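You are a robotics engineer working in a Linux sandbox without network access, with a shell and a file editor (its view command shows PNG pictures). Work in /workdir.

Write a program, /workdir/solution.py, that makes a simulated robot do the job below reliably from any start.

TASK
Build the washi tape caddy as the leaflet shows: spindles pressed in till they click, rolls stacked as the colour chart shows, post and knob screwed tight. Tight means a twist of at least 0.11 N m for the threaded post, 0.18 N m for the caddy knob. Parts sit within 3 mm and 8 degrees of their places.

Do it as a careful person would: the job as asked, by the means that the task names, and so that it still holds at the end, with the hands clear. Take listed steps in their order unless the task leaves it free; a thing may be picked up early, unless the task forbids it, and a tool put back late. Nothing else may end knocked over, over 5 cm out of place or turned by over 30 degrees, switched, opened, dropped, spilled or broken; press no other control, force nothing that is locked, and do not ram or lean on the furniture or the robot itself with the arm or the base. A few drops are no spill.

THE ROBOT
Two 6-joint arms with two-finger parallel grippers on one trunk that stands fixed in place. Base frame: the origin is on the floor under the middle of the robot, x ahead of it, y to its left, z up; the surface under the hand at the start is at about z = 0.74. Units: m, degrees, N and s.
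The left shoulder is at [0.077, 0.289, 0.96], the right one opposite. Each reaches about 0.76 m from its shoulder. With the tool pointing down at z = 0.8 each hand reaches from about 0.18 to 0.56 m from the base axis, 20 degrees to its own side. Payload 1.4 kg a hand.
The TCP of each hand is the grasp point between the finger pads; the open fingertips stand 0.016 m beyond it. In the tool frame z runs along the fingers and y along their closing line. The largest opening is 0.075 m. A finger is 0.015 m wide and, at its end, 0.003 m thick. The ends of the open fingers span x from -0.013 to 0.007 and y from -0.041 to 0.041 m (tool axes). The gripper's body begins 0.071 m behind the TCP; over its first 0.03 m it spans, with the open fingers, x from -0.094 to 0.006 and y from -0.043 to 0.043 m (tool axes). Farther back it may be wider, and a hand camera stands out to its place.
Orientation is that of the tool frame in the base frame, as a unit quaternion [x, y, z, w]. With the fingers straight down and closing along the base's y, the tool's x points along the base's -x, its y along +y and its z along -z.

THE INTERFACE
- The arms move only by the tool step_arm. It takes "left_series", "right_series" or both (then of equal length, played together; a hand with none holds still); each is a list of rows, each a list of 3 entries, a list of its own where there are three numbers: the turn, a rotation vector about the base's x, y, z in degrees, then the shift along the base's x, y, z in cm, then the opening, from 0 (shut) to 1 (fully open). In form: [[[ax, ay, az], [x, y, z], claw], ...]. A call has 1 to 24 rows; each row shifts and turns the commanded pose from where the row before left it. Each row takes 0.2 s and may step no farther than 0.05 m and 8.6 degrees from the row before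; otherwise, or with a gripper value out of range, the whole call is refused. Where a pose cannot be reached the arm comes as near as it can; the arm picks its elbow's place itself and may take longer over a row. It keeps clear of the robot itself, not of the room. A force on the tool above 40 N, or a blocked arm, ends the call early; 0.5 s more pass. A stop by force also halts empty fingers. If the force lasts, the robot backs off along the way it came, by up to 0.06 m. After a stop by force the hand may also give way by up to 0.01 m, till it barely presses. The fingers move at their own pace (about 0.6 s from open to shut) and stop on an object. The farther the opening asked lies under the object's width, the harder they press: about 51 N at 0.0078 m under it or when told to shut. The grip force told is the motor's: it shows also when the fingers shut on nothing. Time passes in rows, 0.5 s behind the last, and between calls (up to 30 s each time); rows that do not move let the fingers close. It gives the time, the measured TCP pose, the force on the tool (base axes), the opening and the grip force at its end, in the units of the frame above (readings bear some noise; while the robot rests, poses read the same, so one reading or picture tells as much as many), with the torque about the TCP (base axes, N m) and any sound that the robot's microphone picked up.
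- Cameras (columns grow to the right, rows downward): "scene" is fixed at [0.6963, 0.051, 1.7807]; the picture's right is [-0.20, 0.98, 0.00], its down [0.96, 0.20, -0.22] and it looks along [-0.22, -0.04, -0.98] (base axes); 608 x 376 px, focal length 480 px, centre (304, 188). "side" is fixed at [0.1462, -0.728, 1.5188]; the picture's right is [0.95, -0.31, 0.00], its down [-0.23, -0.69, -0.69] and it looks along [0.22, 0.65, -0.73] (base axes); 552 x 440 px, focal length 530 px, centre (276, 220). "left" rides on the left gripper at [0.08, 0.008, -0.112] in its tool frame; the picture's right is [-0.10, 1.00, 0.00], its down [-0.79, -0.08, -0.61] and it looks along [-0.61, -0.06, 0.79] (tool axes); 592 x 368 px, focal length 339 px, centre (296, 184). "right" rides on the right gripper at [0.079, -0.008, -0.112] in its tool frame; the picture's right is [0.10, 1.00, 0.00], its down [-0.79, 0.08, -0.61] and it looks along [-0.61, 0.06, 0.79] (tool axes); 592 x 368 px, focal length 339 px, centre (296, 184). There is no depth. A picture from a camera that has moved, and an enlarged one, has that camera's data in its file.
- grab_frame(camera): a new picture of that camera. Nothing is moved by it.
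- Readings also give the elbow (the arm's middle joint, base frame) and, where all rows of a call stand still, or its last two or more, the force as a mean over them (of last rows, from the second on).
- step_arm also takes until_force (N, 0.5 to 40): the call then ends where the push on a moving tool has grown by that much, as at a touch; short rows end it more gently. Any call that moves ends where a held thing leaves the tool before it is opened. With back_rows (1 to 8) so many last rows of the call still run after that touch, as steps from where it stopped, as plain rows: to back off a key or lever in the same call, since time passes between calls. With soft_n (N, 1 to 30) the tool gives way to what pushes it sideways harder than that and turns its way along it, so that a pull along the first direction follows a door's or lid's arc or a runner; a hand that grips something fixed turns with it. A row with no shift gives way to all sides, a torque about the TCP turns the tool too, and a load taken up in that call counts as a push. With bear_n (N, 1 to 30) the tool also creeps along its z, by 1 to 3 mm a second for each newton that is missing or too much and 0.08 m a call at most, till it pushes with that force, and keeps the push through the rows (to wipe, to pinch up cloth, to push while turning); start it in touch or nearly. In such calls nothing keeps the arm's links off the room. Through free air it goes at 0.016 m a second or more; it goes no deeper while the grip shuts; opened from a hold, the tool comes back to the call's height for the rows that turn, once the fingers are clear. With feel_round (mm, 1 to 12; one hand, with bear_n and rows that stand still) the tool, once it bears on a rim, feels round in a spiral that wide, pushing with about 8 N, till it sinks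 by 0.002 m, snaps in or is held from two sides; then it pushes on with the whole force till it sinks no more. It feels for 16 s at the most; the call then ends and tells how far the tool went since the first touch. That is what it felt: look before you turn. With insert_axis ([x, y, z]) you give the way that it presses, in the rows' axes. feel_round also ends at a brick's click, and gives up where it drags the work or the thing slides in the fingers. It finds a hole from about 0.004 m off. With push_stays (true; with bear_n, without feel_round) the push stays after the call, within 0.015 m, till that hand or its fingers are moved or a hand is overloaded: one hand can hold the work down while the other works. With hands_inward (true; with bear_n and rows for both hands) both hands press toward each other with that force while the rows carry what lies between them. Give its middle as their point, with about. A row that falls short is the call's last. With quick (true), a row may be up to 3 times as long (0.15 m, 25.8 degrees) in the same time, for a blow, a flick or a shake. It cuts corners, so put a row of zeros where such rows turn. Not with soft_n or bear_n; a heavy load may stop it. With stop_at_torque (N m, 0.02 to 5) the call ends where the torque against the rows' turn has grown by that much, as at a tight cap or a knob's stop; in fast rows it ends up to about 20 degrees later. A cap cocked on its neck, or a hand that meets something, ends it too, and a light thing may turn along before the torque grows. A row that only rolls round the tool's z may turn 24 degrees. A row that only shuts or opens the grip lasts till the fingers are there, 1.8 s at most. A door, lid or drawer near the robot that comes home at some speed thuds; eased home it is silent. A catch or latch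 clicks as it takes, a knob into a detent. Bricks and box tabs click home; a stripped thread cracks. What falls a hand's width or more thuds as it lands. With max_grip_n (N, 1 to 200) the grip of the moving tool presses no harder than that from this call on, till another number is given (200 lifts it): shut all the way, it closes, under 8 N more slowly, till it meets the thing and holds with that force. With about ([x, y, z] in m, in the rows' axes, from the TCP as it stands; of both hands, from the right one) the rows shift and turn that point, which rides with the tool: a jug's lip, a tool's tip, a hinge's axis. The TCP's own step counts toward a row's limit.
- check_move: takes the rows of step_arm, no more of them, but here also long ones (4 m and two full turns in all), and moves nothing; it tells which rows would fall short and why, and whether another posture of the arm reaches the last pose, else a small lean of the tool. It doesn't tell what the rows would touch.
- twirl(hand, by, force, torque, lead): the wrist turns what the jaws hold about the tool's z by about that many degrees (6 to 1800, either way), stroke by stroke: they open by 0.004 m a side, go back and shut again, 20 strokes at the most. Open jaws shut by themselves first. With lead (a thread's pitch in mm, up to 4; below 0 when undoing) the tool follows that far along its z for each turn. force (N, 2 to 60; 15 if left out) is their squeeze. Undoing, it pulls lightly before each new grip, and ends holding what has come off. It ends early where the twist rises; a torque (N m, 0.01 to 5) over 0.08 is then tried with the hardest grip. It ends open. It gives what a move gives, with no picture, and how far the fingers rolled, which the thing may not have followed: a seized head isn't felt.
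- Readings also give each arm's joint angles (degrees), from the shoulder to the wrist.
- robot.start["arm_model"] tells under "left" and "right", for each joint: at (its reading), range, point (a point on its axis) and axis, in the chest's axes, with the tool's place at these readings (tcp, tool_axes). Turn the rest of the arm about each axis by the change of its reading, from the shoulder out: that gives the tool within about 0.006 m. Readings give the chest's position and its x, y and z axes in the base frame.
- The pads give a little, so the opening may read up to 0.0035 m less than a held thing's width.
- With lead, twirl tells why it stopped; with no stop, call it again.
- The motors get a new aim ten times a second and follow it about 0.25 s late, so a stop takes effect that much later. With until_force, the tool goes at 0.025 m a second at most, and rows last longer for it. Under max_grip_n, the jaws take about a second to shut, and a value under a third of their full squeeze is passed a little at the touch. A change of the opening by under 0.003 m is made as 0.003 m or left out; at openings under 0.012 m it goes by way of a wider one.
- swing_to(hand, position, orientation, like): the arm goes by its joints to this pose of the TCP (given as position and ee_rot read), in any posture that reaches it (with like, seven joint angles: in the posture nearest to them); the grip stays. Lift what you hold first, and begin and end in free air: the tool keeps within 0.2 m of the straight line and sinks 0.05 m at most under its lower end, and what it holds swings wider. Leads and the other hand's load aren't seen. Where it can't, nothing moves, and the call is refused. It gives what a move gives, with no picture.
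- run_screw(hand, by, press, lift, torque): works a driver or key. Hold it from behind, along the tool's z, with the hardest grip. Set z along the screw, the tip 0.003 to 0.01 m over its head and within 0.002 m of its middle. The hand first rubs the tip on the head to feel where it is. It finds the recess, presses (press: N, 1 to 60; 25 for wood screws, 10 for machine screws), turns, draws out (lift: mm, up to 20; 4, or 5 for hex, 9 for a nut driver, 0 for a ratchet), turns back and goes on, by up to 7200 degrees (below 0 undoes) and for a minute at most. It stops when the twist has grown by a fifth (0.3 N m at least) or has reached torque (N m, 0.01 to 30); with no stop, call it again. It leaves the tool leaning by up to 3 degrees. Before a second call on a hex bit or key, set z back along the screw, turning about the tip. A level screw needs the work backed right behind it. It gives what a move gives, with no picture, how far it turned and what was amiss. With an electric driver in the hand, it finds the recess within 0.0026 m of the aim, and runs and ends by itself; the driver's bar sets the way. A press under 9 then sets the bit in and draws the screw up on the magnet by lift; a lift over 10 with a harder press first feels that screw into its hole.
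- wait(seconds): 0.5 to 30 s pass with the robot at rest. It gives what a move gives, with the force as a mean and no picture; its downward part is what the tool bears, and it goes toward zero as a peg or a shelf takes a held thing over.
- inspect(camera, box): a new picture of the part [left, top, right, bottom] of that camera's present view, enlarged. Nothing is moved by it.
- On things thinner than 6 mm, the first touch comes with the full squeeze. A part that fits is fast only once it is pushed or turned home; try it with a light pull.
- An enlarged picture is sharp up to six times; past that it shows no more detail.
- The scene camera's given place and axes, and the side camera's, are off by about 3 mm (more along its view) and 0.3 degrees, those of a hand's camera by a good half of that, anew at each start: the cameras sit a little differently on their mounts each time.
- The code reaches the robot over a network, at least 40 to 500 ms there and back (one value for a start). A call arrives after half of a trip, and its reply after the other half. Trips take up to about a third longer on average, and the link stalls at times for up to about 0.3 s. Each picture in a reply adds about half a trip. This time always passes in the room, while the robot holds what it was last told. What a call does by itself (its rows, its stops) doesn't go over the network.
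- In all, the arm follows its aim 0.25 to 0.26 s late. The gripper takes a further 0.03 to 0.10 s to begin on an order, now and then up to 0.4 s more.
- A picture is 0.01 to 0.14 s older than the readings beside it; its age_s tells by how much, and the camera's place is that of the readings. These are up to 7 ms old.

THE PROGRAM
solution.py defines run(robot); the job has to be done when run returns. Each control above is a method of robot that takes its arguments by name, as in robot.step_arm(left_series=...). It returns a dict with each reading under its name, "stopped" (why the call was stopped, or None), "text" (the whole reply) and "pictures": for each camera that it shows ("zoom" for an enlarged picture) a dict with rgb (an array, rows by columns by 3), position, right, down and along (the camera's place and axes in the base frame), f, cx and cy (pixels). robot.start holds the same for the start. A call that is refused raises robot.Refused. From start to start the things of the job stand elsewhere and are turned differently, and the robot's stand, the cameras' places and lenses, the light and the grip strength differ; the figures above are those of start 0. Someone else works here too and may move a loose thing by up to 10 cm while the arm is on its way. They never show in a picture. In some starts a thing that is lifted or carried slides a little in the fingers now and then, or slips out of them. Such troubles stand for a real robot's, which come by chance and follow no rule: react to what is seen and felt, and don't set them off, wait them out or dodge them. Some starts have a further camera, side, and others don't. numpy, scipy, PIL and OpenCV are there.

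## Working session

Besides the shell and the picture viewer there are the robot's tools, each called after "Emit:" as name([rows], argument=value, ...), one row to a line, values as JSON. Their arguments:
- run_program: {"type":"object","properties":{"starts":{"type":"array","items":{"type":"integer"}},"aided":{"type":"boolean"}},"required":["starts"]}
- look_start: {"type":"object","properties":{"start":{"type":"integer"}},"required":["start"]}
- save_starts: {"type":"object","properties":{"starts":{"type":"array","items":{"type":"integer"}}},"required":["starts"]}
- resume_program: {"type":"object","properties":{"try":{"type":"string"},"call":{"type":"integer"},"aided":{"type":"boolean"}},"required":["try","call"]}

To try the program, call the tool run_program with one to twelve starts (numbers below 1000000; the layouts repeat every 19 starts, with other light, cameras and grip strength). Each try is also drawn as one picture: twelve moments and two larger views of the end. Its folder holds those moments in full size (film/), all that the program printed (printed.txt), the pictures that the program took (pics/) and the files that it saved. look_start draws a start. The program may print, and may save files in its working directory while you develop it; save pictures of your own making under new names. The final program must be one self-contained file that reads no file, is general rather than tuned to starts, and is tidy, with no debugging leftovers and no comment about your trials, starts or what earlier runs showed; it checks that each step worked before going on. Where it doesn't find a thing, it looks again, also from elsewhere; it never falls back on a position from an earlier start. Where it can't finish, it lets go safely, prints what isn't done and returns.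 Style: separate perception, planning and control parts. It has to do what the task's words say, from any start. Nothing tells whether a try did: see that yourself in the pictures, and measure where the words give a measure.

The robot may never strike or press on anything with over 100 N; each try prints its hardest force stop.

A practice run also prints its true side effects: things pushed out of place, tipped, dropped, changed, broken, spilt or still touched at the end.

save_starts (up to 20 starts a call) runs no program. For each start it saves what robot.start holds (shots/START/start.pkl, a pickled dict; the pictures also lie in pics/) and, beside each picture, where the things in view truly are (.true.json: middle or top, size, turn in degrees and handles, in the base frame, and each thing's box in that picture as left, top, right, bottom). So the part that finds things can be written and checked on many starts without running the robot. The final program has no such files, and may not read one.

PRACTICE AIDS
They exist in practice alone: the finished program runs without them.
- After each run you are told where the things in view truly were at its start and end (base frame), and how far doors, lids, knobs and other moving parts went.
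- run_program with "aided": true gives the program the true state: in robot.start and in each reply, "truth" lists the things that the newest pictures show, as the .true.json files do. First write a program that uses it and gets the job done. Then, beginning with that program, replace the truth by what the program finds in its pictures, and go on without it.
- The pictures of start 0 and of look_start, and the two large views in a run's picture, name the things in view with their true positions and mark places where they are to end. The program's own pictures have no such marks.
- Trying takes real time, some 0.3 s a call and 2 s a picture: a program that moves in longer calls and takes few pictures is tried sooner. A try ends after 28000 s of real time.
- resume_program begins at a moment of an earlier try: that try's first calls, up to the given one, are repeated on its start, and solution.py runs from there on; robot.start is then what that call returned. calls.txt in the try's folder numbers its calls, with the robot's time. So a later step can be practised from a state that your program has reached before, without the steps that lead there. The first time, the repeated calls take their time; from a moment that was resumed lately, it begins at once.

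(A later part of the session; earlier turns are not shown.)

```bash
cd /workdir && cat src/70_work.py
```

```text
class Workbench:
    """Both arms and what they know of the table: moves them about and looks at the work."""

    CALIBRATION_VIEWS = 7
    SEEN, CLEAR = 0.4, 0.62
    SEARCH_TARGETS = [(0.62, 0.05), (0.62, 0.36), (0.3, 0.42), (0.27, 0.1)]

    def __init__(self, robot):
        self.link, self.scene, self.assembly, self.phantoms = Link(robot), Scene(), [], []
        self.arms = {hand: Arm(self.link, hand) for hand in HANDS}
        self.planner = Planner(self.scene, {hand: arm.calibration for hand, arm in self.arms.items()})

    def other(self, arm):
        return self.arms[HANDS[arm.hand == HANDS[0]]]

    @property
    def base(self):
        return self.assembly[0]

    def loose(self, step):
        """The parts on the table that would do for a step."""
        return [part for part in self.scene.all(step.shape) if part not in self.assembly and part.colour == step.colour]

    def blockers(self, *but):
        """All that may stand between a camera and the parts that it looks at."""
        return [part for part in self.scene.parts if part not in but and part.shape not in (MAT, CHART)] + self.own_parts()

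    def own_parts(self):
        return [blocker for arm in self.arms.values() for blocker in (arm.gripper, arm.links)]

    # ---- Getting about

    def travel(self, arm, joints, opening=None):
        """Takes an arm to joint readings, clear of the things on the table."""
        balls = Gripper.balls(round(max(arm.opening, opening or 0), 3))
        if arm.held:
            skin = apply(arm.grip, arm.held.shape.skin(12 * MM))
            balls = np.r_[balls, np.c_[skin, np.zeros(len(skin))]]
        idle = self.other(arm)
        obstacles = self.planner.obstacles(arm.held) + [idle.links, Part(Cluster(Gripper.BULK), idle.pose)]
        route = self.planner.route(arm.hand, arm.joints, joints, balls, obstacles)
        arm.drift, arm.anchored, arm.lag = np.eye(4), False, arm.lag / 2
        arm.asked = arm.asked if opening is None else opening
        arm.follow(route)

    def rest(self, arm, joints):
        if length(joints - arm.joints) > 5 * DEG:
            self.travel(arm, joints)

    def post_lookout(self, arm):
        self.rest(arm, self.planner.lookouts[arm.hand])

    def travel_to(self, arm, pose, opening=None):
        """Takes a hand to a pose, once the other one is out of its way."""
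        self.post_lookout(self.other(arm))
        arm.drift = np.eye(4)
        self.travel(arm, arm.joints_at(pose), opening)

    def park(self):
        for arm in sorted(self.arms.values(), key=lambda arm: abs(arm.pose[1, 3])):
            self.rest(arm, self.planner.parking(arm.hand))

    # ---- Looking over the table

    def survey(self, wanted):
        """Searches the scene camera's view for the parts that are not known."""
        self.park()
        views = self.link.scene_views(Search.WORKSPACE)
        Search(self.scene, views, self.own_parts(), phantoms=self.phantoms).run(wanted)
        return views

    def overview(self, arm, joints):
        """A hand's view of the table from a stance, or None. The known parts in it calibrate the arm."""
        calibration = arm.calibration
        try:
            self.travel(arm, joints)
        except Mishap:
            return None
        picture = self.link.picture(arm.hand)
        read = View.told_pose(picture) @ inverse(calibration.told_camera)
        calibration.see_fingers(picture, arm.opening)
        view = View(picture, arm.pose @ calibration.camera)
        for wide in (False, True)[calibration.doubt(read) > DEG:]:
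            camera, fit = locate_camera(self.scene.parts, view, [arm.gripper, ROBOT_BENCH], wide)
            if fit.support > 0.5:
                break
        if fit.support > self.SEEN:
            calibration.learn(read, camera, fit)
            view.pose = camera
        elif calibration.doubt(read) > DEG:
            return None
        return view, Gripper(view.pose @ inverse(calibration.camera), arm.opening)

    def calibrate(self, arm):
        """Learns how the arm truly stands; gives the overviews that it took for that."""
        arm.calibration.see_fingers(self.link.lenses[arm.hand], self.link.robot.start[f"{arm.hand}_grip_width"])
        stances, overviews = list(self.planner.calibration_stances(arm.hand, self.CALIBRATION_VIEWS)), []
        joints = stances[0]
        while stances:
            stances.sort(key=lambda stance: abs(stance - joints).max())
            joints = stances.pop(0)
            overviews.append(self.overview(arm, joints))
        self.travel(arm, self.planner.parking(arm.hand))
        return [overview for overview in overviews if overview]

    def search_closely(self, wanted):
        """Goes over the table with the hands' cameras till the wanted parts are found."""
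        for arm in self.arms.values():
            self.park()
            for x, y in self.SEARCH_TARGETS:
                if Search.lacks(self.scene, wanted):
                    target = np.array([x, y * np.sign(arm.linkage.origin[1]), TopView.LEVEL])
                    overview = self.overview(arm, self.planner.search_stance(arm.hand, target))
                    if overview:
                        Search.within_sight(self.scene, *overview).run(wanted)

    # ---- Looking at the assembly

    def follow_assembly(self, view, shift, spin):
        """Finds the base, which is loose, within a shift and a spin of where it was."""
        centre = self.base.pose[:3, 3]
        fit = seek_edges(self.assembly, [view], centre, spread([0.02, 0.02, 3], [3, 3, 0.05]), 2 * MM,
                         self.blockers(*self.assembly), shifts_within(shift, 3 * MM, X, Y), turns_within(spin, 4 * DEG, Z, centre))
        note("  follow", fit)
        if fit.support > self.SEEN:
            moved = fit.motion @ self.base.pose
            motion = frame(np.r_[moved[:2, 3], centre[2]], turn(Z * bearing(moved[:3, 0]))) @ inverse(self.base.pose)
            for part in self.assembly:
                part.pose = motion @ part.pose
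        return fit.support > self.SEEN

    def find_assembly(self):
        """Looks for the base in the scene camera, with the arms out of the way."""
        self.park()
        for shift in (0.03, 0.12):
            view = View(self.link.picture("scene", None, bounds(self.assembly, shift)))
            if self.follow_assembly(view, shift, 56 * DEG):
                return
        raise Mishap("the base is not found")

    def anchor(self, arm, view):
        """Corrects an arm's drift, and its view, by the sight of the assembly."""
        centre, doubt = self.base.pose[:3, 3], spread([0.4, 0.4, 1.5], 3)
        blockers = self.blockers(*self.assembly)
        fit = fit_edges(self.assembly, [view], centre, doubt, 7 * MM, blockers)
        if fit.support < self.CLEAR:
            wide = seek_edges(self.assembly, [view], centre, doubt, 2 * MM, blockers,
                              shifts_within(12 * MM, 3 * MM, X, Y, Z), turns_within(4 * DEG, 4 * DEG, Z, centre))
            fit = max(fit, wide, key=lambda fit: fit.merit)
        note("  anchor", arm.hand, fit)
        arm.anchored = fit.support > self.SEEN
        if arm.anchored:
            arm.drift, view.pose = inverse(fit.motion) @ arm.drift, inverse(fit.motion) @ view.pose
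            if arm.held:
                arm.held.pose = arm.pose @ arm.grip
        return arm.anchored

    def watch(self, watcher, parts=(), spin=12 * DEG):
        """The idle hand's view of some parts at the assembly, or None if it doesn't show the base.

        Once the hand is anchored, its views tell how the base moves.
        """
        view = watcher.look(np.r_[bounds([*parts, *self.assembly], 15 * MM)])
        seen = self.follow_assembly(view, 12 * MM, spin) if watcher.anchored else self.anchor(watcher, view)
        return view if seen else None

    def both_views(self, arm, part):
        """The views of a part at the assembly through the other hand's camera and through the hand's own."""
        side = self.watch(self.other(arm), [part])
        own = arm.look(np.r_[bounds([part], 10 * MM), bounds([self.base], 2 * MM)])
        if not self.anchor(arm, own) and side is None:
            raise Mishap("the base is not where it was")
        return [own] if side is None else [own, side]

    def see_held(self, arm):
        """Finds how the held part stands to the assembly; it may have slid or turned between the pads."""
        part, views = arm.held, self.both_views(arm, arm.held)
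        axes, pads = arm.pose[:3, :3], apply(arm.pose, Z * 9 * MM)
        fit = seek_edges([part], views, pads, spread((0.5, 1.5, 0.5), (1.5, 0.7, 1.5), axes), MM, self.blockers(part),
                         shifts_within(16 * MM, 1.5 * MM, axes[:, 0], axes[:, 2]), turns_within(21 * DEG, 3 * DEG, axes[:, 1], pads))
        note("  held", fit)
        if fit.support < self.SEEN:
            raise Mishap(f"the {part.name} is not seen in the hand")
        part.pose = fit.motion @ part.pose
        arm.grip = inverse(arm.pose) @ part.pose

    def see_seated(self, part, step, views):
        """How far above its seat a part stands; infinite if it is not seen there."""
        seat, middle = self.base.pose @ step.seat, step.entries[0] / 2
        yaw = bearing(seat[:3, 0]) if part.shape is PLATE else bearing(part.pose[:3, 0])
        guess = part.at(frame(seat[:3, 3] + Z * middle, turn(Z * yaw)))
        play = {ROLL: 1.5, PLATE: 0.6}.get(part.shape, 0.25)
        shifts = shifts_within(middle + 2 * MM, 0.75 * MM, Z)[:, None] @ shifts_within(play * MM, 1.4 * MM, X, Y)
        fit = seek_edges([guess], views, guess.middle, spread(play, (play, play, 1.5)), 0.8 * MM, self.blockers(part),
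                         shifts.reshape(-1, 4, 4))
        note("  seated", fit, (apply(fit.motion, guess.pose[:3, 3]) - seat[:3, 3]) / MM)
        if fit.support < self.SEEN:
            return np.inf
        part.pose = fit.motion @ guess.pose
        return part.pose[2, 3] - seat[2, 3]


class Handling:
    """What the hands do with a part: take it up, bring it to its seat and make it fast."""

    ARM_DOUBT = spread(0.4, 2.5)
    PECKS, PECK_DEPTH, PECK_RISE = 12, 5.5 * MM, 3.5 * MM
    TORQUES = {POST: 0.2, KNOB: 0.3}
    STROKES = 32

    def __init__(self, bench):
        self.bench, self.planner = bench, bench.planner
        self.handled, self.last_hold = None, None

    # ---- Picking up and setting down

    def grasp(self, part, transfer, lift=Planner.PICK_LIFT):
        """Closes a hand on a part; None if the part is not quite where the transfer expects it."""
        bench, grasps = self.bench, GRASPS[part.shape]
        arm, hold = bench.arms[transfer.hand], inverse(part.pose) @ transfer.pick
        self.handled, self.last_hold = part, (arm.hand, hold)
        if transfer.cost > Planner.WORST_COST:
            raise Mishap(f"no hand can get at the {part.name}")
        bench.travel_to(arm, raised(transfer.pick, lift), grasps.width + 2 * Planner.PICK_MARGIN)
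        view, blockers = arm.look(bounds([part], 0.035)), bench.blockers(part)
        doubt = self.ARM_DOUBT + rest_doubt(part, 1.5)
        fit = fit_edges([part], [view], part.middle, doubt, 7 * MM, blockers)
        if fit.support < bench.CLEAR or abs(part.axis[2]) < 0.5:
            spin = 24 * DEG * (abs(part.axis[2]) < 0.5 or part.shape is PLATE)
            wide = seek_edges([part], [view], part.middle, doubt, 1.5 * MM, blockers,
                              shifts_within(24 * MM, 2 * MM, X, Y), turns_within(spin, 4 * DEG, Z, part.middle))
            fit = max(fit, wide, key=lambda fit: fit.merit)
        note("pick", part.name, arm.hand, transfer.cost, fit)
        if fit.support < bench.SEEN:
            bench.phantoms.append(part.at(part.pose))
            raise Mishap(f"the {part.name} is not where it was")
        if length(fit.pivot - part.middle) > 8 * MM or length(turn_vector(fit.motion[:3, :3])) > 8 * DEG:
            part.pose = fit.motion @ part.pose
            return None
        arm.drift = inverse(fit.motion) @ arm.drift
        arm.move(raised(transfer.pick, 0.7 * lift), raised(transfer.pick, 0.5 * MM), pace=0.015)
        arm.settle(transfer.pick, 1.2 * MM)
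        arm.shut(grasps.squeeze)
        note("shut", arm.opening, arm.told("grasp_force"), dif(arm.pose, transfer.pick))
        if not arm.spans(part.shape):
            raise Mishap(f"the fingers did not close on the {part.name}")
        miss = inverse(transfer.pick) @ arm.pose
        arm.held, arm.grip = part, frame(-miss[:3, 3] * [1, 0, 1]) @ inverse(hold)
        return arm

    def fetch(self, step):
        """Takes up the handiest part for a step, in a grasp that suits its seat; by way of the mat if need be."""
        choices = self.bench.loose(step)
        if not choices:
            raise Mishap(f"the {step.name} is not found")
        for _ in range(6):
            part, transfer = self.planner.choose(choices, step)
            arm, choices = self.grasp(part, transfer), [part]
            if arm:
                arm.move(raised(arm.pose, Planner.PICK_LIFT), pace=0.02)
                if transfer.stop is None:
                    return arm
                self.set_down(arm, [transfer.stop])
        raise Mishap(f"the {step.name} could not be taken up")

    def set_down(self, arm, stops):
        """Lays the held part on the mat, in the first of some poses that the hand can bring it to."""
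        part, hold = arm.held, inverse(arm.grip)[None]
        options = ((self.planner.picks(arm.hand, part, stop, hold), stop) for stop in stops)
        best = None
        for stances, stop in options:
            if best is None or stances.best[0] < best[0].best[0]:
                best = stances, stop
            if stances.best[0] < Stances.EASY:
                break
        if best is None or best[0].best[0] > Planner.WORST_COST:
            raise Mishap(f"the {part.name} can't be laid down")
        down, stop = best[0].pose(0), best[1]
        note("set down", part.name, stop[:3, 3], best[0].best[0])
        self.bench.travel_to(arm, raised(down, 30 * MM))
        arm.move(raised(down, 12 * MM), pace=0.015)
        arm.bear(raised(down, -3 * MM))
        self.let_go(arm, raised(down, Planner.PICK_LIFT), Planner.PICK_MARGIN)
        part.pose = stop

    def let_go(self, arm, retreat, margin):
        arm.open(GRASPS[arm.held.shape].width + 2 * margin)
        arm.move(retreat, pace=0.02)

    # ---- Bringing a part to its seat

    def present(self, arm, step):
        """Carries the held part to above its seat; gives the pose on the base at which it is to be let go."""
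        bench, part = self.bench, arm.held
        if bench.watch(bench.other(arm)) is None:
            raise Mishap("the base is not where it was")
        for _ in range(3):
            grip = arm.grip
            stances = self.planner.places(arm.hand, part, step, inverse(grip)[None])
            note("place", stances.best[0], "lean", angle_between(stances.pose(0)[:3, 2], -Z) / DEG)
            if stances.best[0] > Planner.WORST_COST:
                break
            release = inverse(bench.base.pose) @ stances.pose(0) @ grip
            bench.travel_to(arm, self.over(step, release, step.lift) @ inverse(grip))
            bench.see_held(arm)
            slid = difference(arm.grip, grip)
            if length(slid[:3]) < 5 * DEG and length(slid[3:]) < 7 * MM:
                return release
        raise Mishap(f"the {part.name} sits badly in the hand")

    def over(self, step, release, height):
        """The pose of a part at a height over its seat."""
        return self.bench.base.pose @ raised(release, step.seat[2, 3] + height - release[2, 3])

    def engage(self, arm, step, release):
        """Sets the held part onto its peg or into its hole.

        It is lowered a little way; where it is stopped short it is lifted, set right by what
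        the cameras show, and tried again. After some misses the tries go round the likeliest place.
        """
        bench, part = self.bench, arm.held
        entries, bias, pecks = list(step.entries), np.zeros(3), 0
        for _ in range(self.PECKS + 6):
            aside = 1.1 * step.play * heading(pecks * 137 * DEG) * (pecks > 2 and pecks % 3 > 0)
            above, below = (shifted(self.over(step, release, entries[0] + rise), aside - bias) @ inverse(arm.grip)
                            for rise in (self.PECK_RISE, -self.PECK_DEPTH))
            miss = difference(self.over(step, release, entries[0] + self.PECK_RISE), part.pose)
            corner = raised(arm.pose, miss[5]) if miss[5] > 0 else raised(above, -miss[5])
            if length(miss[3:]) > 9 * step.play or length(miss[3:5]) > 3.5 * step.play:
                note("align", miss / UN)
                arm.move(corner, above, pace=0.012)
                bench.see_held(arm)
                continue
            arm.lead(arm.path(corner, above), 0.01)
            arm.queue()
            arm.bear(below, pace=0.003)
            bench.see_held(arm)
            error = difference(part.pose, self.over(step, release, entries[0]))
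            note("peck", pecks, "before", miss / UN, "after", error / UN, "aside", aside[:2] / MM, arm.told("wrist_force"))
            if error[5] > -2 * MM:
                bias += 0.5 * np.r_[error[3:5] - aside[:2], 0]
                pecks += 1
            else:
                entries.pop(0)
                if not entries:
                    step.part = part
                    return
            if pecks == self.PECKS:
                break
        raise Mishap(f"the {part.name} does not go on")

    # ---- Making it fast

    def slide_home(self, arm, step, release):
        """Lowers a roll or the plate as far as the fingers have room, and lets it go."""
        part = arm.held
        down, up = (self.over(step, release, height) @ inverse(arm.grip)
                    for height in (release[2, 3] - step.seat[2, 3] - 0.5 * MM, step.clear + 12 * MM))
        arm.bear(down, pace=0.01)
        note("slid", dif(arm.pose, down), arm.told("wrist_force"))
        if arm.pose[2, 3] > down[2, 3] + 8 * MM:
            arm.bear(arm.pose)
        self.let_go(arm, up, Planner.PLACE_MARGIN)
        step.fastened = True

    def press_home(self, arm, step, release):
        """Presses a spindle down, harder and harder, till it clicks."""
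        link = self.bench.link
        home = raised(arm.pose, (self.bench.base.pose @ step.seat)[2, 3] - arm.held.pose[2, 3])
        link.clicked = False
        for push in (10, 15, 20, 25, 30):
            if not link.clicked and length(arm.told("wrist_force")) < 31:
                arm.bear(home, push=push, pace=0.012)
                note("press", push, dif(arm.pose, home), arm.told("wrist_force"), arm.told("torque"))
        arm.bear(home, pace=0.02)
        note("eased", dif(arm.pose, home), arm.told("wrist_force"))
        self.let_go(arm, self.planner.way_out(arm.hand, home, 35 * MM), Planner.PICK_MARGIN)
        step.fastened = True

    def screw_home(self, arm, step, release):
        """Turns the post or the knob stroke by stroke, till it has twice held against the torque.

        The hand presses down while it turns, so that the loose base doesn't turn along.
        """
        bench, part, grasps = self.bench, arm.held, GRASPS[step.shape]
        upright = self.over(step, release, 1.5 * MM)
        arc = shifted(self.planner.stroke(arm.hand, part.at(upright), self.last_hold[1]), -upright[:3, 3])
        note("stroke", len(arc) * 4)
        arm.held, holds = None, 0
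        for _ in range(self.STROKES):
            poses = shifted(arc, self.over(step, release, 1.5 * MM)[:3, 3])
            self.turn_back(arm, poses, grasps.width)
            view = bench.watch(bench.other(arm), [part], 56 * DEG)
            height = bench.see_seated(part, step, [view]) if view else np.inf
            if holds and MM < height < np.inf:
                holds = 0
            if holds == 2:
                break
            poses = shifted(arc, self.over(step, release, 1.5 * MM)[:3, 3])
            holds += self.turn_on(arm, poses, step.shape, holds > 0)
        else:
            raise Mishap(f"the {part.name} does not get tight")
        ladder(self, arm, step, release, arc)
        arm.move(self.planner.way_out(arm.hand, arm.pose, 40 * MM), pace=0.02)
        step.fastened = True

    def turn_back(self, arm, poses, width):
        """Eases the press, opens the fingers and goes back to the start of the stroke."""
        here = int(np.argmin([length(difference(pose, arm.pose)[:3]) for pose in poses]))
        arm.lead(arm.wanted[None], 0.02)
        arm.queue()
        arm.asked = width + 2 * Planner.PICK_MARGIN
        arm.queue()
        arm.lead(arm.path(*poses[here::-1]), ease=0.1)
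        arm.finish()

    def turn_on(self, arm, poses, shape, slowly):
        """Grips, presses and turns through one stroke; tells whether the torque has stopped it."""
        joints, push = arm.joints_at(poses[:13] if slowly else poses), 12 if slowly else 8
        arm.lead(joints[:1])
        arm.asked = 0.0
        arm.queue()
        arm.lead(joints[:1], 0.015, push)
        arm.finish(max_grip_n=GRASPS[shape].squeeze)
        if not arm.spans(shape):
            raise Mishap(f"the fingers did not close on the {shape.name}")
        start, width = arm.pose, arm.opening
        arm.lead(joints, push=push, ease=0.1, turn_pace=2.5 * DEG if slowly else Arm.TURN_PACE)
        stopped = arm.play(stop_at_torque=self.TORQUES[shape])
        note("turned", dif(arm.pose, start)[2], dif(arm.pose, poses[int(np.argmin([length(difference(pose, arm.pose)[:3]) for pose in poses]))]), width, arm.opening, arm.told("wrist_force"), arm.told("torque"))
        if stopped and "torque" not in stopped:
            raise Mishap(f"the {arm.hand} arm was stopped: {stopped}")
        return bool(stopped)


def note(*words):
    pass
```

```bash
cd /workdir && cat src/10_head.py src/20_geometry.py
```

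```text
"""Builds the washi tape caddy: post, spindles, rolls, plate and knob.

The file has four parts. GEOMETRY holds the shapes of the parts and of the gripper.
PERCEPTION finds those shapes in pictures. PLANNING chooses grasps and ways.
CONTROL moves the arms, and checks each step of the leaflet before it goes on.
Poses are 4 x 4 matrices, lengths are in metres unless they are marked MM.
"""
import functools
import itertools

import cv2
import numpy as np
from scipy.optimize import least_squares, linear_sum_assignment
from scipy.spatial import ConvexHull
from scipy.spatial.transform import Rotation

cv2.setNumThreads(1)

MM = 0.001
DEG = np.pi / 180
X, Y, Z = np.eye(3)
HANDS = ("left", "right")


# ======================================================================================
# GEOMETRY
# ======================================================================================

def unit(v):
    return v / np.maximum(np.linalg.norm(v, axis=-1, keepdims=True), 1e-12)


def length(v):
    return float(np.linalg.norm(v))


def turn(vector):
    """The rotation matrix of a rotation vector."""
    return cv2.Rodrigues(np.asarray(vector, float))[0]


def turn_vector(matrix):
    return Rotation.from_matrix(matrix).as_rotvec()


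def turn_onto(a, b):
    """The smallest rotation that takes the direction a to the direction b."""
    axis = np.cross(a, b)
    if length(axis) < 1e-9:
        axis = np.cross(a, X if abs(a[0]) < 0.9 else Y)
    return turn(unit(axis) * angle_between(a, b))


def angle_between(a, b):
    return float(np.arctan2(length(np.cross(a, b)), a @ b))


def bearing(v):
    return float(np.arctan2(v[1], v[0]))


def heading(angle):
    return np.array([np.cos(angle), np.sin(angle), 0.0])


def wrap(angle, period=2 * np.pi):
    return (angle + period / 2) % period - period / 2


def frame(position=(0, 0, 0), rotation=None):
    pose = np.eye(4)
    pose[:3, 3] = position
    if rotation is not None:
        pose[:3, :3] = rotation
    return pose


def inverse(pose):
    return np.linalg.inv(pose)


def apply(pose, points):
    return np.asarray(points) @ pose[:3, :3].T + pose[:3, 3]


def shifted(poses, shift):
    poses = poses.copy()
    poses[..., :3, 3] += shift
    return poses


def twist(step, pivot):
    """The motion that turns by step[:3] about the pivot and then shifts by step[3:]."""
    rotation = turn(step[:3])
    return frame(pivot - rotation @ pivot + step[3:], rotation)


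def difference(goal, pose):
    """The step that takes a pose to the goal, about the pose's own origin."""
    return np.r_[turn_vector(goal[:3, :3] @ pose[:3, :3].T), goal[:3, 3] - pose[:3, 3]]


def stepped(pose, step):
    return twist(step, pose[:3, 3]) @ pose


def around(angles):
    return np.stack([np.cos(angles), np.sin(angles), np.zeros_like(angles)], -1)


def edge_rows(points, tangents, outward, polarity=0):
    """Edge points as rows: place, direction, outer side, and +1 if that side is the brighter."""
    rows = np.empty((len(points), 10))
    rows[:, 0:3], rows[:, 3:6], rows[:, 6:9], rows[:, 9] = points, tangents, outward, polarity
    return rows


def circle_rows(centre, radius, spacing, polarity=0, start=0.0, sweep=2 * np.pi):
    count = max(int(radius * sweep / spacing), int(16 * sweep / (2 * np.pi)))
    radial = around(start + (np.arange(count) + 0.5) * sweep / count)
    return edge_rows(centre + radius * radial, np.cross(Z, radial), radial, polarity)


def line_rows(start, end, outward, spacing, polarity=0):
    count = max(int(length(end - start) / spacing), 1)
    share = (np.arange(count)[:, None] + 0.5) / count
    return edge_rows(start + share * (end - start), unit(end - start), outward, polarity)


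class Shape:
    """A rigid part: the edges that a camera sees of it, and upright cylinders that fill it."""

    cylinders = np.zeros((0, 5))  # x, y, radius, bottom, top

    @property
    def middle(self):
        return Z * (self.cylinders[:, 3].min() + self.cylinders[:, 4].max()) / 2

    @property
    def extent(self):
        """The radius of a ball round the middle that holds the whole part."""
        x, y, radius, bottom, top = self.cylinders.T
        height = np.maximum(abs(bottom - self.middle[2]), abs(top - self.middle[2]))
        return float(np.hypot(np.hypot(x, y) + radius, height).max())

    @functools.cache
    def skin(self, spacing):
        """Points on the part's outside."""
        rings = []
        for x, y, radius, bottom, top in self.cylinders:
            count = 4 * int(np.ceil(np.pi * radius / spacing / 2))
            ring = radius * around(np.arange(count) * 2 * np.pi / count)
            rings += [ring + [x, y, z] for z in np.linspace(bottom, top, 2 + int((top - bottom) / spacing))]
        return np.concatenate(rings)

    def hides(self, points, eye):
        """Which points lie behind this part for an eye; all in the part's frame."""
        x, y, radius, bottom, top = self.cylinders.T[:, :, None]
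        slack = 0.4 * MM
        ray = eye - points
        px, py = points[:, 0] - x, points[:, 1] - y
        a = ray[:, 0] ** 2 + ray[:, 1] ** 2 + 1e-12
        b = px * ray[:, 0] + py * ray[:, 1]
        square = b * b - a * (px * px + py * py - (radius - slack) ** 2)
        root = np.sqrt(np.maximum(square, 0))
        rise = np.where(abs(ray[:, 2]) < 1e-9, 1e-9, ray[:, 2])
        low, high = (bottom + slack - points[:, 2]) / rise, (top - slack - points[:, 2]) / rise
        enter = np.maximum(np.maximum((-b - root) / a, np.minimum(low, high)), 0)
        leave = np.minimum(np.minimum((-b + root) / a, np.maximum(low, high)), 1)
        return ((square > 0) & (enter < leave)).any(0)

    def gap(self, points):
        """The distance of points from the part, below zero inside it."""
        x, y, radius, bottom, top = self.cylinders.T[:, :, None]
        out = np.hypot(points[:, 0] - x, points[:, 1] - y) - radius
        over = np.maximum(bottom - points[:, 2], points[:, 2] - top)
        inside = np.minimum(np.maximum(out, over), 0)
        return (np.hypot(np.maximum(out, 0), np.maximum(over, 0)) + inside).min(0)


class Turned(Shape):
    """A part that is round about its z.

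    The profile lists (radius, height, mark) in MM, from the bottom outwards and upwards.
    A corner marked "smooth" or "hollow" shows only against the background or not at all;
    a number marks a sharp one, and tells which side is brighter (0: either).
    """

    def __init__(self, name, profile, spacing, holes=()):
        self.name, self.spacing = name, spacing * MM
        self.corners = np.array([corner[:2] for corner in profile]) * MM
        self.marks = [corner[2] for corner in profile]
        slope = unit(np.diff(self.corners, axis=0))
        self.normals = np.c_[slope[:, 1], -slope[:, 0]]
        self.holes = [circle_rows(centre, radius, 1.2 * MM, 1) for centre, radius in holes]
        self.rings = [circle_rows(Z * height, radius, self.spacing * min(1, radius / (8 * MM)))
                      if radius > 0 else None for radius, height in self.corners]
        cylinders = []
        for (r0, z0), (r1, z1) in zip(self.corners, self.corners[1:]):
            if z1 > z0:
                cuts = np.linspace(0, 1, 2 + int(abs(r1 - r0) / (2.5 * MM)))
                radii, heights = r0 + cuts * (r1 - r0), z0 + cuts * (z1 - z0)
                for radius, low, high in zip(np.minimum(radii[1:], radii[:-1]), heights, heights[1:]):
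                    if cylinders and cylinders[-1][2] == radius:
                        cylinders[-1][4] = high
                    else:
                        cylinders.append([0, 0, radius, low, high])
        self.cylinders = np.array(cylinders)

    def edges(self, eye):
        rows = list(self.holes) if self.holes and eye[2] > 0 else []
        for k, (ring, mark) in enumerate(zip(self.rings, self.marks)):
            if ring is None or mark == "hollow":
                continue
            ring, sight = ring.copy(), eye - ring[:, :3]
            sides = [ring[:, 6:9] * normal[0] + Z * normal[1] for normal in self.normals[k - 1:k + 1]]
            below, above = ((side * sight).sum(1) > 0 for side in sides)
            if mark in (0, "smooth"):
                ring[:, 6:9] = sides[0] + sides[1]
            else:
                ring[:, 9] = mark
            rows.append(ring[below != above if mark == "smooth" else below | above])
        distance, towards = np.hypot(eye[0], eye[1]), bearing(eye)
        for (r0, z0), (r1, z1) in zip(self.corners, self.corners[1:]):
            if z1 - z0 > 1.4 * MM:
                cosine = (r0 + (r1 - r0) / (z1 - z0) * (eye[2] - z0)) / max(distance, 1e-9)
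                if abs(cosine) < 1:
                    for side in (-1, 1):
                        radial = heading(towards + side * np.arccos(cosine))
                        rows.append(line_rows(radial * r0 + Z * z0, radial * r1 + Z * z1, radial,
                                              min(self.spacing, 1.5 * MM)))
        return np.concatenate(rows)


class Star(Shape):
    """The three-armed plate; its origin is the middle of its lower face."""

    name, spacing = "plate", 2.5 * MM
    half_width, thickness = 16 * MM, 8 * MM

    def __init__(self):
        rim, self.holes, cylinders = [], [circle_rows(np.zeros(3), 3.85 * MM, 1.0 * MM, 1)], []
        for k in range(3):
            along, across = heading(k * 120 * DEG), heading((k * 120 + 90) * DEG)
            tip = along * SOCKET_RADIUS
            rim.append(circle_rows(tip, self.half_width, 2.5 * MM, 0, (k * 120 - 90) * DEG, np.pi))
            for side in (across, -across):
                offset = side * self.half_width
                rim.append(line_rows(along * 11 * MM + offset, tip + offset, side, 2.5 * MM))
            self.holes.append(circle_rows(tip, 4.75 * MM, 1.2 * MM, 1))
            cylinders += [[*(tip * share)[:2], self.half_width, 0, self.thickness]
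                          for share in (0.2, 0.46, 0.73, 1)]
        self.rim, self.holes = np.concatenate(rim), np.concatenate(self.holes)
        self.cylinders = np.array(cylinders)

    def edges(self, eye):
        near, far = (self.thickness, 0.0) if eye[2] > self.thickness / 2 else (0.0, self.thickness)
        face = np.concatenate([self.rim, self.holes])
        foot = self.rim[((eye - self.rim[:, :3]) * self.rim[:, 6:9]).sum(1) > 0]
        face[:, 2], foot[:, 2] = near, far
        return np.concatenate([face, foot])


class Slab(Shape):
    """A flat box, its size in MM; its origin is the middle of its upper face."""

    def __init__(self, name, size, spacing, marks=()):
        self.name, self.size, self.spacing, self.marks = name, np.array(size) * MM, spacing * MM, list(marks)
        half = self.size * [0.5, 0.5, 0]
        self.rim = np.concatenate([line_rows(half * (out - along), half * (out + along), out, spacing * MM)
                                   for out, along in ((X, Y), (-X, Y), (Y, X), (-Y, X))])

    @property
    def middle(self):
        return -Z * self.size[2] / 2

    @property
    def extent(self):
        return length(self.size) / 2

    def skin(self, spacing):
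        return np.concatenate([self.rim[:, :3], self.rim[:, :3] - Z * self.size[2]])

    def edges(self, eye):
        near = ((eye - self.rim[:, :3]) * self.rim[:, 6:9]).sum(1) > 0
        foot = self.rim[near & (self.size[2] > 0)]
        foot[:, 2] = -self.size[2]
        return np.concatenate([self.rim, foot, *self.marks])

    def hides(self, points, eye):
        ray = np.where(abs(eye - points) < 1e-9, 1e-9, eye - points)
        sides = [(self.middle + sign * (self.size / 2 - 0.4 * MM) - points) / ray for sign in (-1, 1)]
        enter, leave = np.minimum(*sides).max(1), np.maximum(*sides).min(1)
        return (np.maximum(enter, 0) < np.minimum(leave, 1)) & (self.size[2] > 0)

    def gap(self, points):
        out = abs(points - self.middle) - self.size / 2
        return np.linalg.norm(np.maximum(out, 0), axis=-1) + np.minimum(out.max(-1), 0)


class Cluster(Shape):
    """A rough stand-in for something bulky, made of balls (x, y, z, radius)."""

    name = "arm"

    def __init__(self, balls):
        self.centres, self.radii = balls[:, None, :3], balls[:, 3:]

    @property
    def middle(self):
        return self.centres.mean(0)[0]

    @property
    def extent(self):
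        return float((np.linalg.norm(self.centres - self.middle, axis=2) + self.radii).max())

    def hides(self, points, eye):
        sight = points - eye
        share = np.clip(((self.centres - eye) * sight).sum(2) / (sight ** 2).sum(1), 0, 1)
        return (np.linalg.norm(eye + share[..., None] * sight - self.centres, axis=2) < self.radii).any(0)

    def gap(self, points):
        return (np.linalg.norm(points - self.centres, axis=2) - self.radii).min(0)


TABLE_HEIGHT = 0.74
SOCKET_RADIUS = 45 * MM
SOCKETS = {"back": 0.0, "left": 120 * DEG, "right": -120 * DEG}
BASE_HEIGHT, MAT_HEIGHT = 17.5 * MM, 9 * MM
STUD_HEIGHT, POST_HEIGHT, PEG_LENGTH, ROLL_HEIGHT = 9.5 * MM, 66 * MM, 10 * MM, 15 * MM

BASE = Turned("base", [(0, -17.5, 0), (72, -17.5, 0), (72, -2, "smooth"), (70, 0, "smooth"),
                       (3, 0, "hollow"), (3, 8, "hollow"), (2, 9.5, "hollow"), (0, 9.5, 0)], 4,
              holes=[(heading(angle) * SOCKET_RADIUS, 6.1 * MM) for angle in SOCKETS.values()])
POST = Turned("post", [(0, 0, 0), (10, 0, 0), (10, 11, 0), (10, 66, 0), (2.9, 66, "hollow"),
                       (2.9, 80.5, "hollow"), (2, 82, "smooth"), (0, 82, 0)], 1.5)
SPINDLE = Turned("spindle", [(0, -10, 0), (4.9, -10, "smooth"), (5.9, -9, "smooth"), (5.9, 0, "hollow"),
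                             (11.5, 0, 0), (11.5, 63, "smooth"), (9.5, 66, "smooth"), (4, 66, "hollow"),
                             (4, 72, "smooth"), (2.8, 74, "smooth"), (0, 74, 0)], 1.5)
ROLL = Turned("roll", [(0, 0, 0), (20, 0, 0), (20, 15, 0), (13.25, 15, 1), (0, 15, 0)], 2)
KNOB = Turned("knob", [(0, 0, 0), (9, 0, 0), (9, 11, 0), (16, 17.5, "smooth"), (16, 29, "smooth"),
                       (14.5, 32, "smooth"), (8, 35, "smooth"), (0, 35.5, 0)], 1.5)
PLATE = Star()
POST_PIN = Turned("post's pin", [(0, 0, 0), (3, 0, 0), (3, 9, 0), (0, 9, 0)], 2)
PLATE_RISER = Turned("plate's riser", [(0, -8, 0), (15, -8, 0), (15, 0, 0), (0, 0, 0)], 2)
MAT = Slab("mat", (320, 720, 9), 10)
RACK_HOLES = np.outer([-65, 0, 65], Y) * MM
RACK = Slab("rack", (36, 180, 12), 4, [circle_rows(hole, 6.5 * MM, 2 * MM, 1) for hole in RACK_HOLES])
CHART_COLUMNS = {"back": 0.0, "left": 62 * MM, "right": -62 * MM}
CHART_ROWS = np.array([-28.2, -11.6, 5.0, 21.6]) * MM
CHART = Slab("chart", (100, 190, 0), 4,
             [line_rows(Y * (y + side * 29 * MM) - X * 35 * MM, Y * (y + side * 29 * MM) + X * 12 * MM,
                        Y * side, 4 * MM, 1) for y in CHART_COLUMNS.values() for side in (-1, 1)]
             + [line_rows(np.array([-37.6, y, 0]) * MM, np.array([-37.6, y + 68, 0]) * MM, X, 4 * MM, 1)
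                for y in (-90, 22)])
LEAFLET = Slab("leaflet", (330, 480, 6), 10)
BENCH = Slab("robot's bench", (240, 870, 54), 10)


class Part:
    """One thing on the table: a shape at a pose."""

    def __init__(self, shape, pose, colour=None):
        self.shape, self.pose, self.colour = shape, pose, colour

    @property
    def name(self):
        return f"{self.colour} {self.shape.name}" if self.colour else self.shape.name

    @property
    def middle(self):
        return apply(self.pose, self.shape.middle)

    @property
    def axis(self):
        return self.pose[:3, 2]

    @property
    def face(self):
        """Points where the part shows its own colour."""
        if self.shape is ROLL:
            ring = 17.3 * MM * around(np.arange(24) * 15 * DEG)
            return apply(self.pose, ring + Z * (ROLL_HEIGHT if self.axis[2] > 0 else 0))
        return apply(self.pose, self.shape.skin(6 * MM) * 0.7 + self.shape.middle * 0.3)

    def at(self, pose):
        return Part(self.shape, pose, self.colour)

    def hides(self, points, eye):
        sight = unit(points - eye)
        near = np.linalg.norm(np.cross(self.middle - eye, sight), axis=1) < self.shape.extent
        hidden = np.zeros(len(points), bool)
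        if near.any():
            local = inverse(self.pose)
            hidden[near] = self.shape.hides(apply(local, points[near]), apply(local, eye))
        return hidden

    def gap(self, points):
        return self.shape.gap(apply(inverse(self.pose), points))


def bounds(parts, margin):
    """The corners of a box round some parts."""
    skin = np.concatenate([apply(part.pose, part.shape.skin(12 * MM)) for part in parts])
    return np.array(list(itertools.product(*zip(skin.min(0) - margin, skin.max(0) + margin))))


ROBOT_BENCH = Part(BENCH, frame([0.05, 0, 0.87]))


class Gripper:
    """The gripper at a pose and an opening, as far as it blocks a view or may touch things."""

    # Cuts through a finger in MM: tool z, rear x, front x, thickness.
    CUTS = np.array([(16, -7, 5.5, 2.7), (0, -20, 6, 5.3), (-12, -31, 6, 7.5), (-37, -60, 6, 18),
                     (-55, -94, 6, 25.5), (-71, -94, 6, 25.5)]) * MM
    FULL_OPENING = 75 * MM
    BULK = np.array([(x, y, -82, 13) for x in np.linspace(-84, -4, 5) for y in (-33, -11, 11, 33)]
                    + [(-44, 0, -115, 42), (-44, 0, -170, 52)]
                    + [(15, 0, -115, 12), (35, 0, -115, 12), (55, 0, -115, 12), (83, -6, -116, 22), (83, 6, -116, 22)]) * MM

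    def __init__(self, pose, opening):
        self.pose, self.opening = pose, opening

    @staticmethod
    def hull(cuts):
        corners = [(x, y, z) for z, rear, front, thickness in cuts
                   for x in (rear, front) for y in (0, thickness)]
        return np.unique(ConvexHull(corners).equations.round(9), axis=0)

    @classmethod
    @functools.lru_cache(64)
    def balls(cls, opening):
        """Balls (x, y, z, radius) in the tool's frame that outline the whole hand."""
        balls = []
        for z in np.array([16, 10, 2, -6, -15, -26, -38, -55]) * MM:
            rear, front, thickness = (np.interp(-z, -cls.CUTS[:, 0], cls.CUTS[:, k]) for k in (1, 2, 3))
            for x in np.linspace(rear, front, 3 if z > -20 * MM else 5):
                for side, depth in itertools.product((-1, 1), (0, thickness)):
                    balls.append((x, side * (opening / 2 + depth), z, max(-z, 0) / 40))
        return np.r_[balls, cls.BULK]

    def hides(self, points, eye):
        local = inverse(self.pose)
        points, eye = apply(local, points), apply(local, eye)
        if length(eye) < 0.16:
            share = (-0.058 - eye[2]) / np.maximum(points[:, 2] - eye[2], 1e-9)
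            hidden = eye[0] + share * (points[:, 0] - eye[0]) < 0.008
        else:
            hidden = Cluster(self.BULK + [0, 0, 0, 8 * MM]).hides(points, eye)
        for side, planes in itertools.product((-1, 1), FINGER_HULLS):
            start, end = (p * [1, side, 1] - Y * self.opening / 2 for p in (eye, points))
            margin = np.where(planes[:, 1] < -0.99, 0.6 * MM, 1.5 * MM)
            height = planes[:, :3] @ start + planes[:, 3] - margin
            slope = (end - start) @ planes[:, :3].T
            cross = -height / np.where(abs(slope) < 1e-12, 1e-12, slope)
            enter = np.where(slope < 0, cross, 0).max(1)
            hidden |= enter < np.minimum(np.where(slope >= 0, cross, 1).min(1), 1)
        return hidden


FINGER_HULLS = [Gripper.hull(Gripper.CUTS[:3]), Gripper.hull(Gripper.CUTS[2:])]


class Fingers(Shape):
    """The outline of the open fingers, as the hand's own camera sees it."""

    name = "fingers"
    middle, extent = np.zeros(3), 0.0

    def __init__(self, opening):
        self.rows = []
        for side in (-1, 1):
            inner, tip, bend, root = (np.array([x * MM, side * (opening / 2 + y * MM), z * MM]) for x, y, z in
                                      ((5.5, 0, 15.8), (5.5, 2.7, 15.8), (5.7, 7.4, -11.1), (5.9, 25.3, -54.1)))
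            for start, end, outward, spacing in ((inner, tip, Z, 0.2), (tip, bend, Y * side, 1.5), (bend, root, Y * side, 2.5)):
                self.rows.append(line_rows(start + 0.12 * (end - start), end - 0.12 * (end - start),
                                           outward, spacing * MM, 1))

    def edges(self, eye):
        return np.concatenate(self.rows)
```

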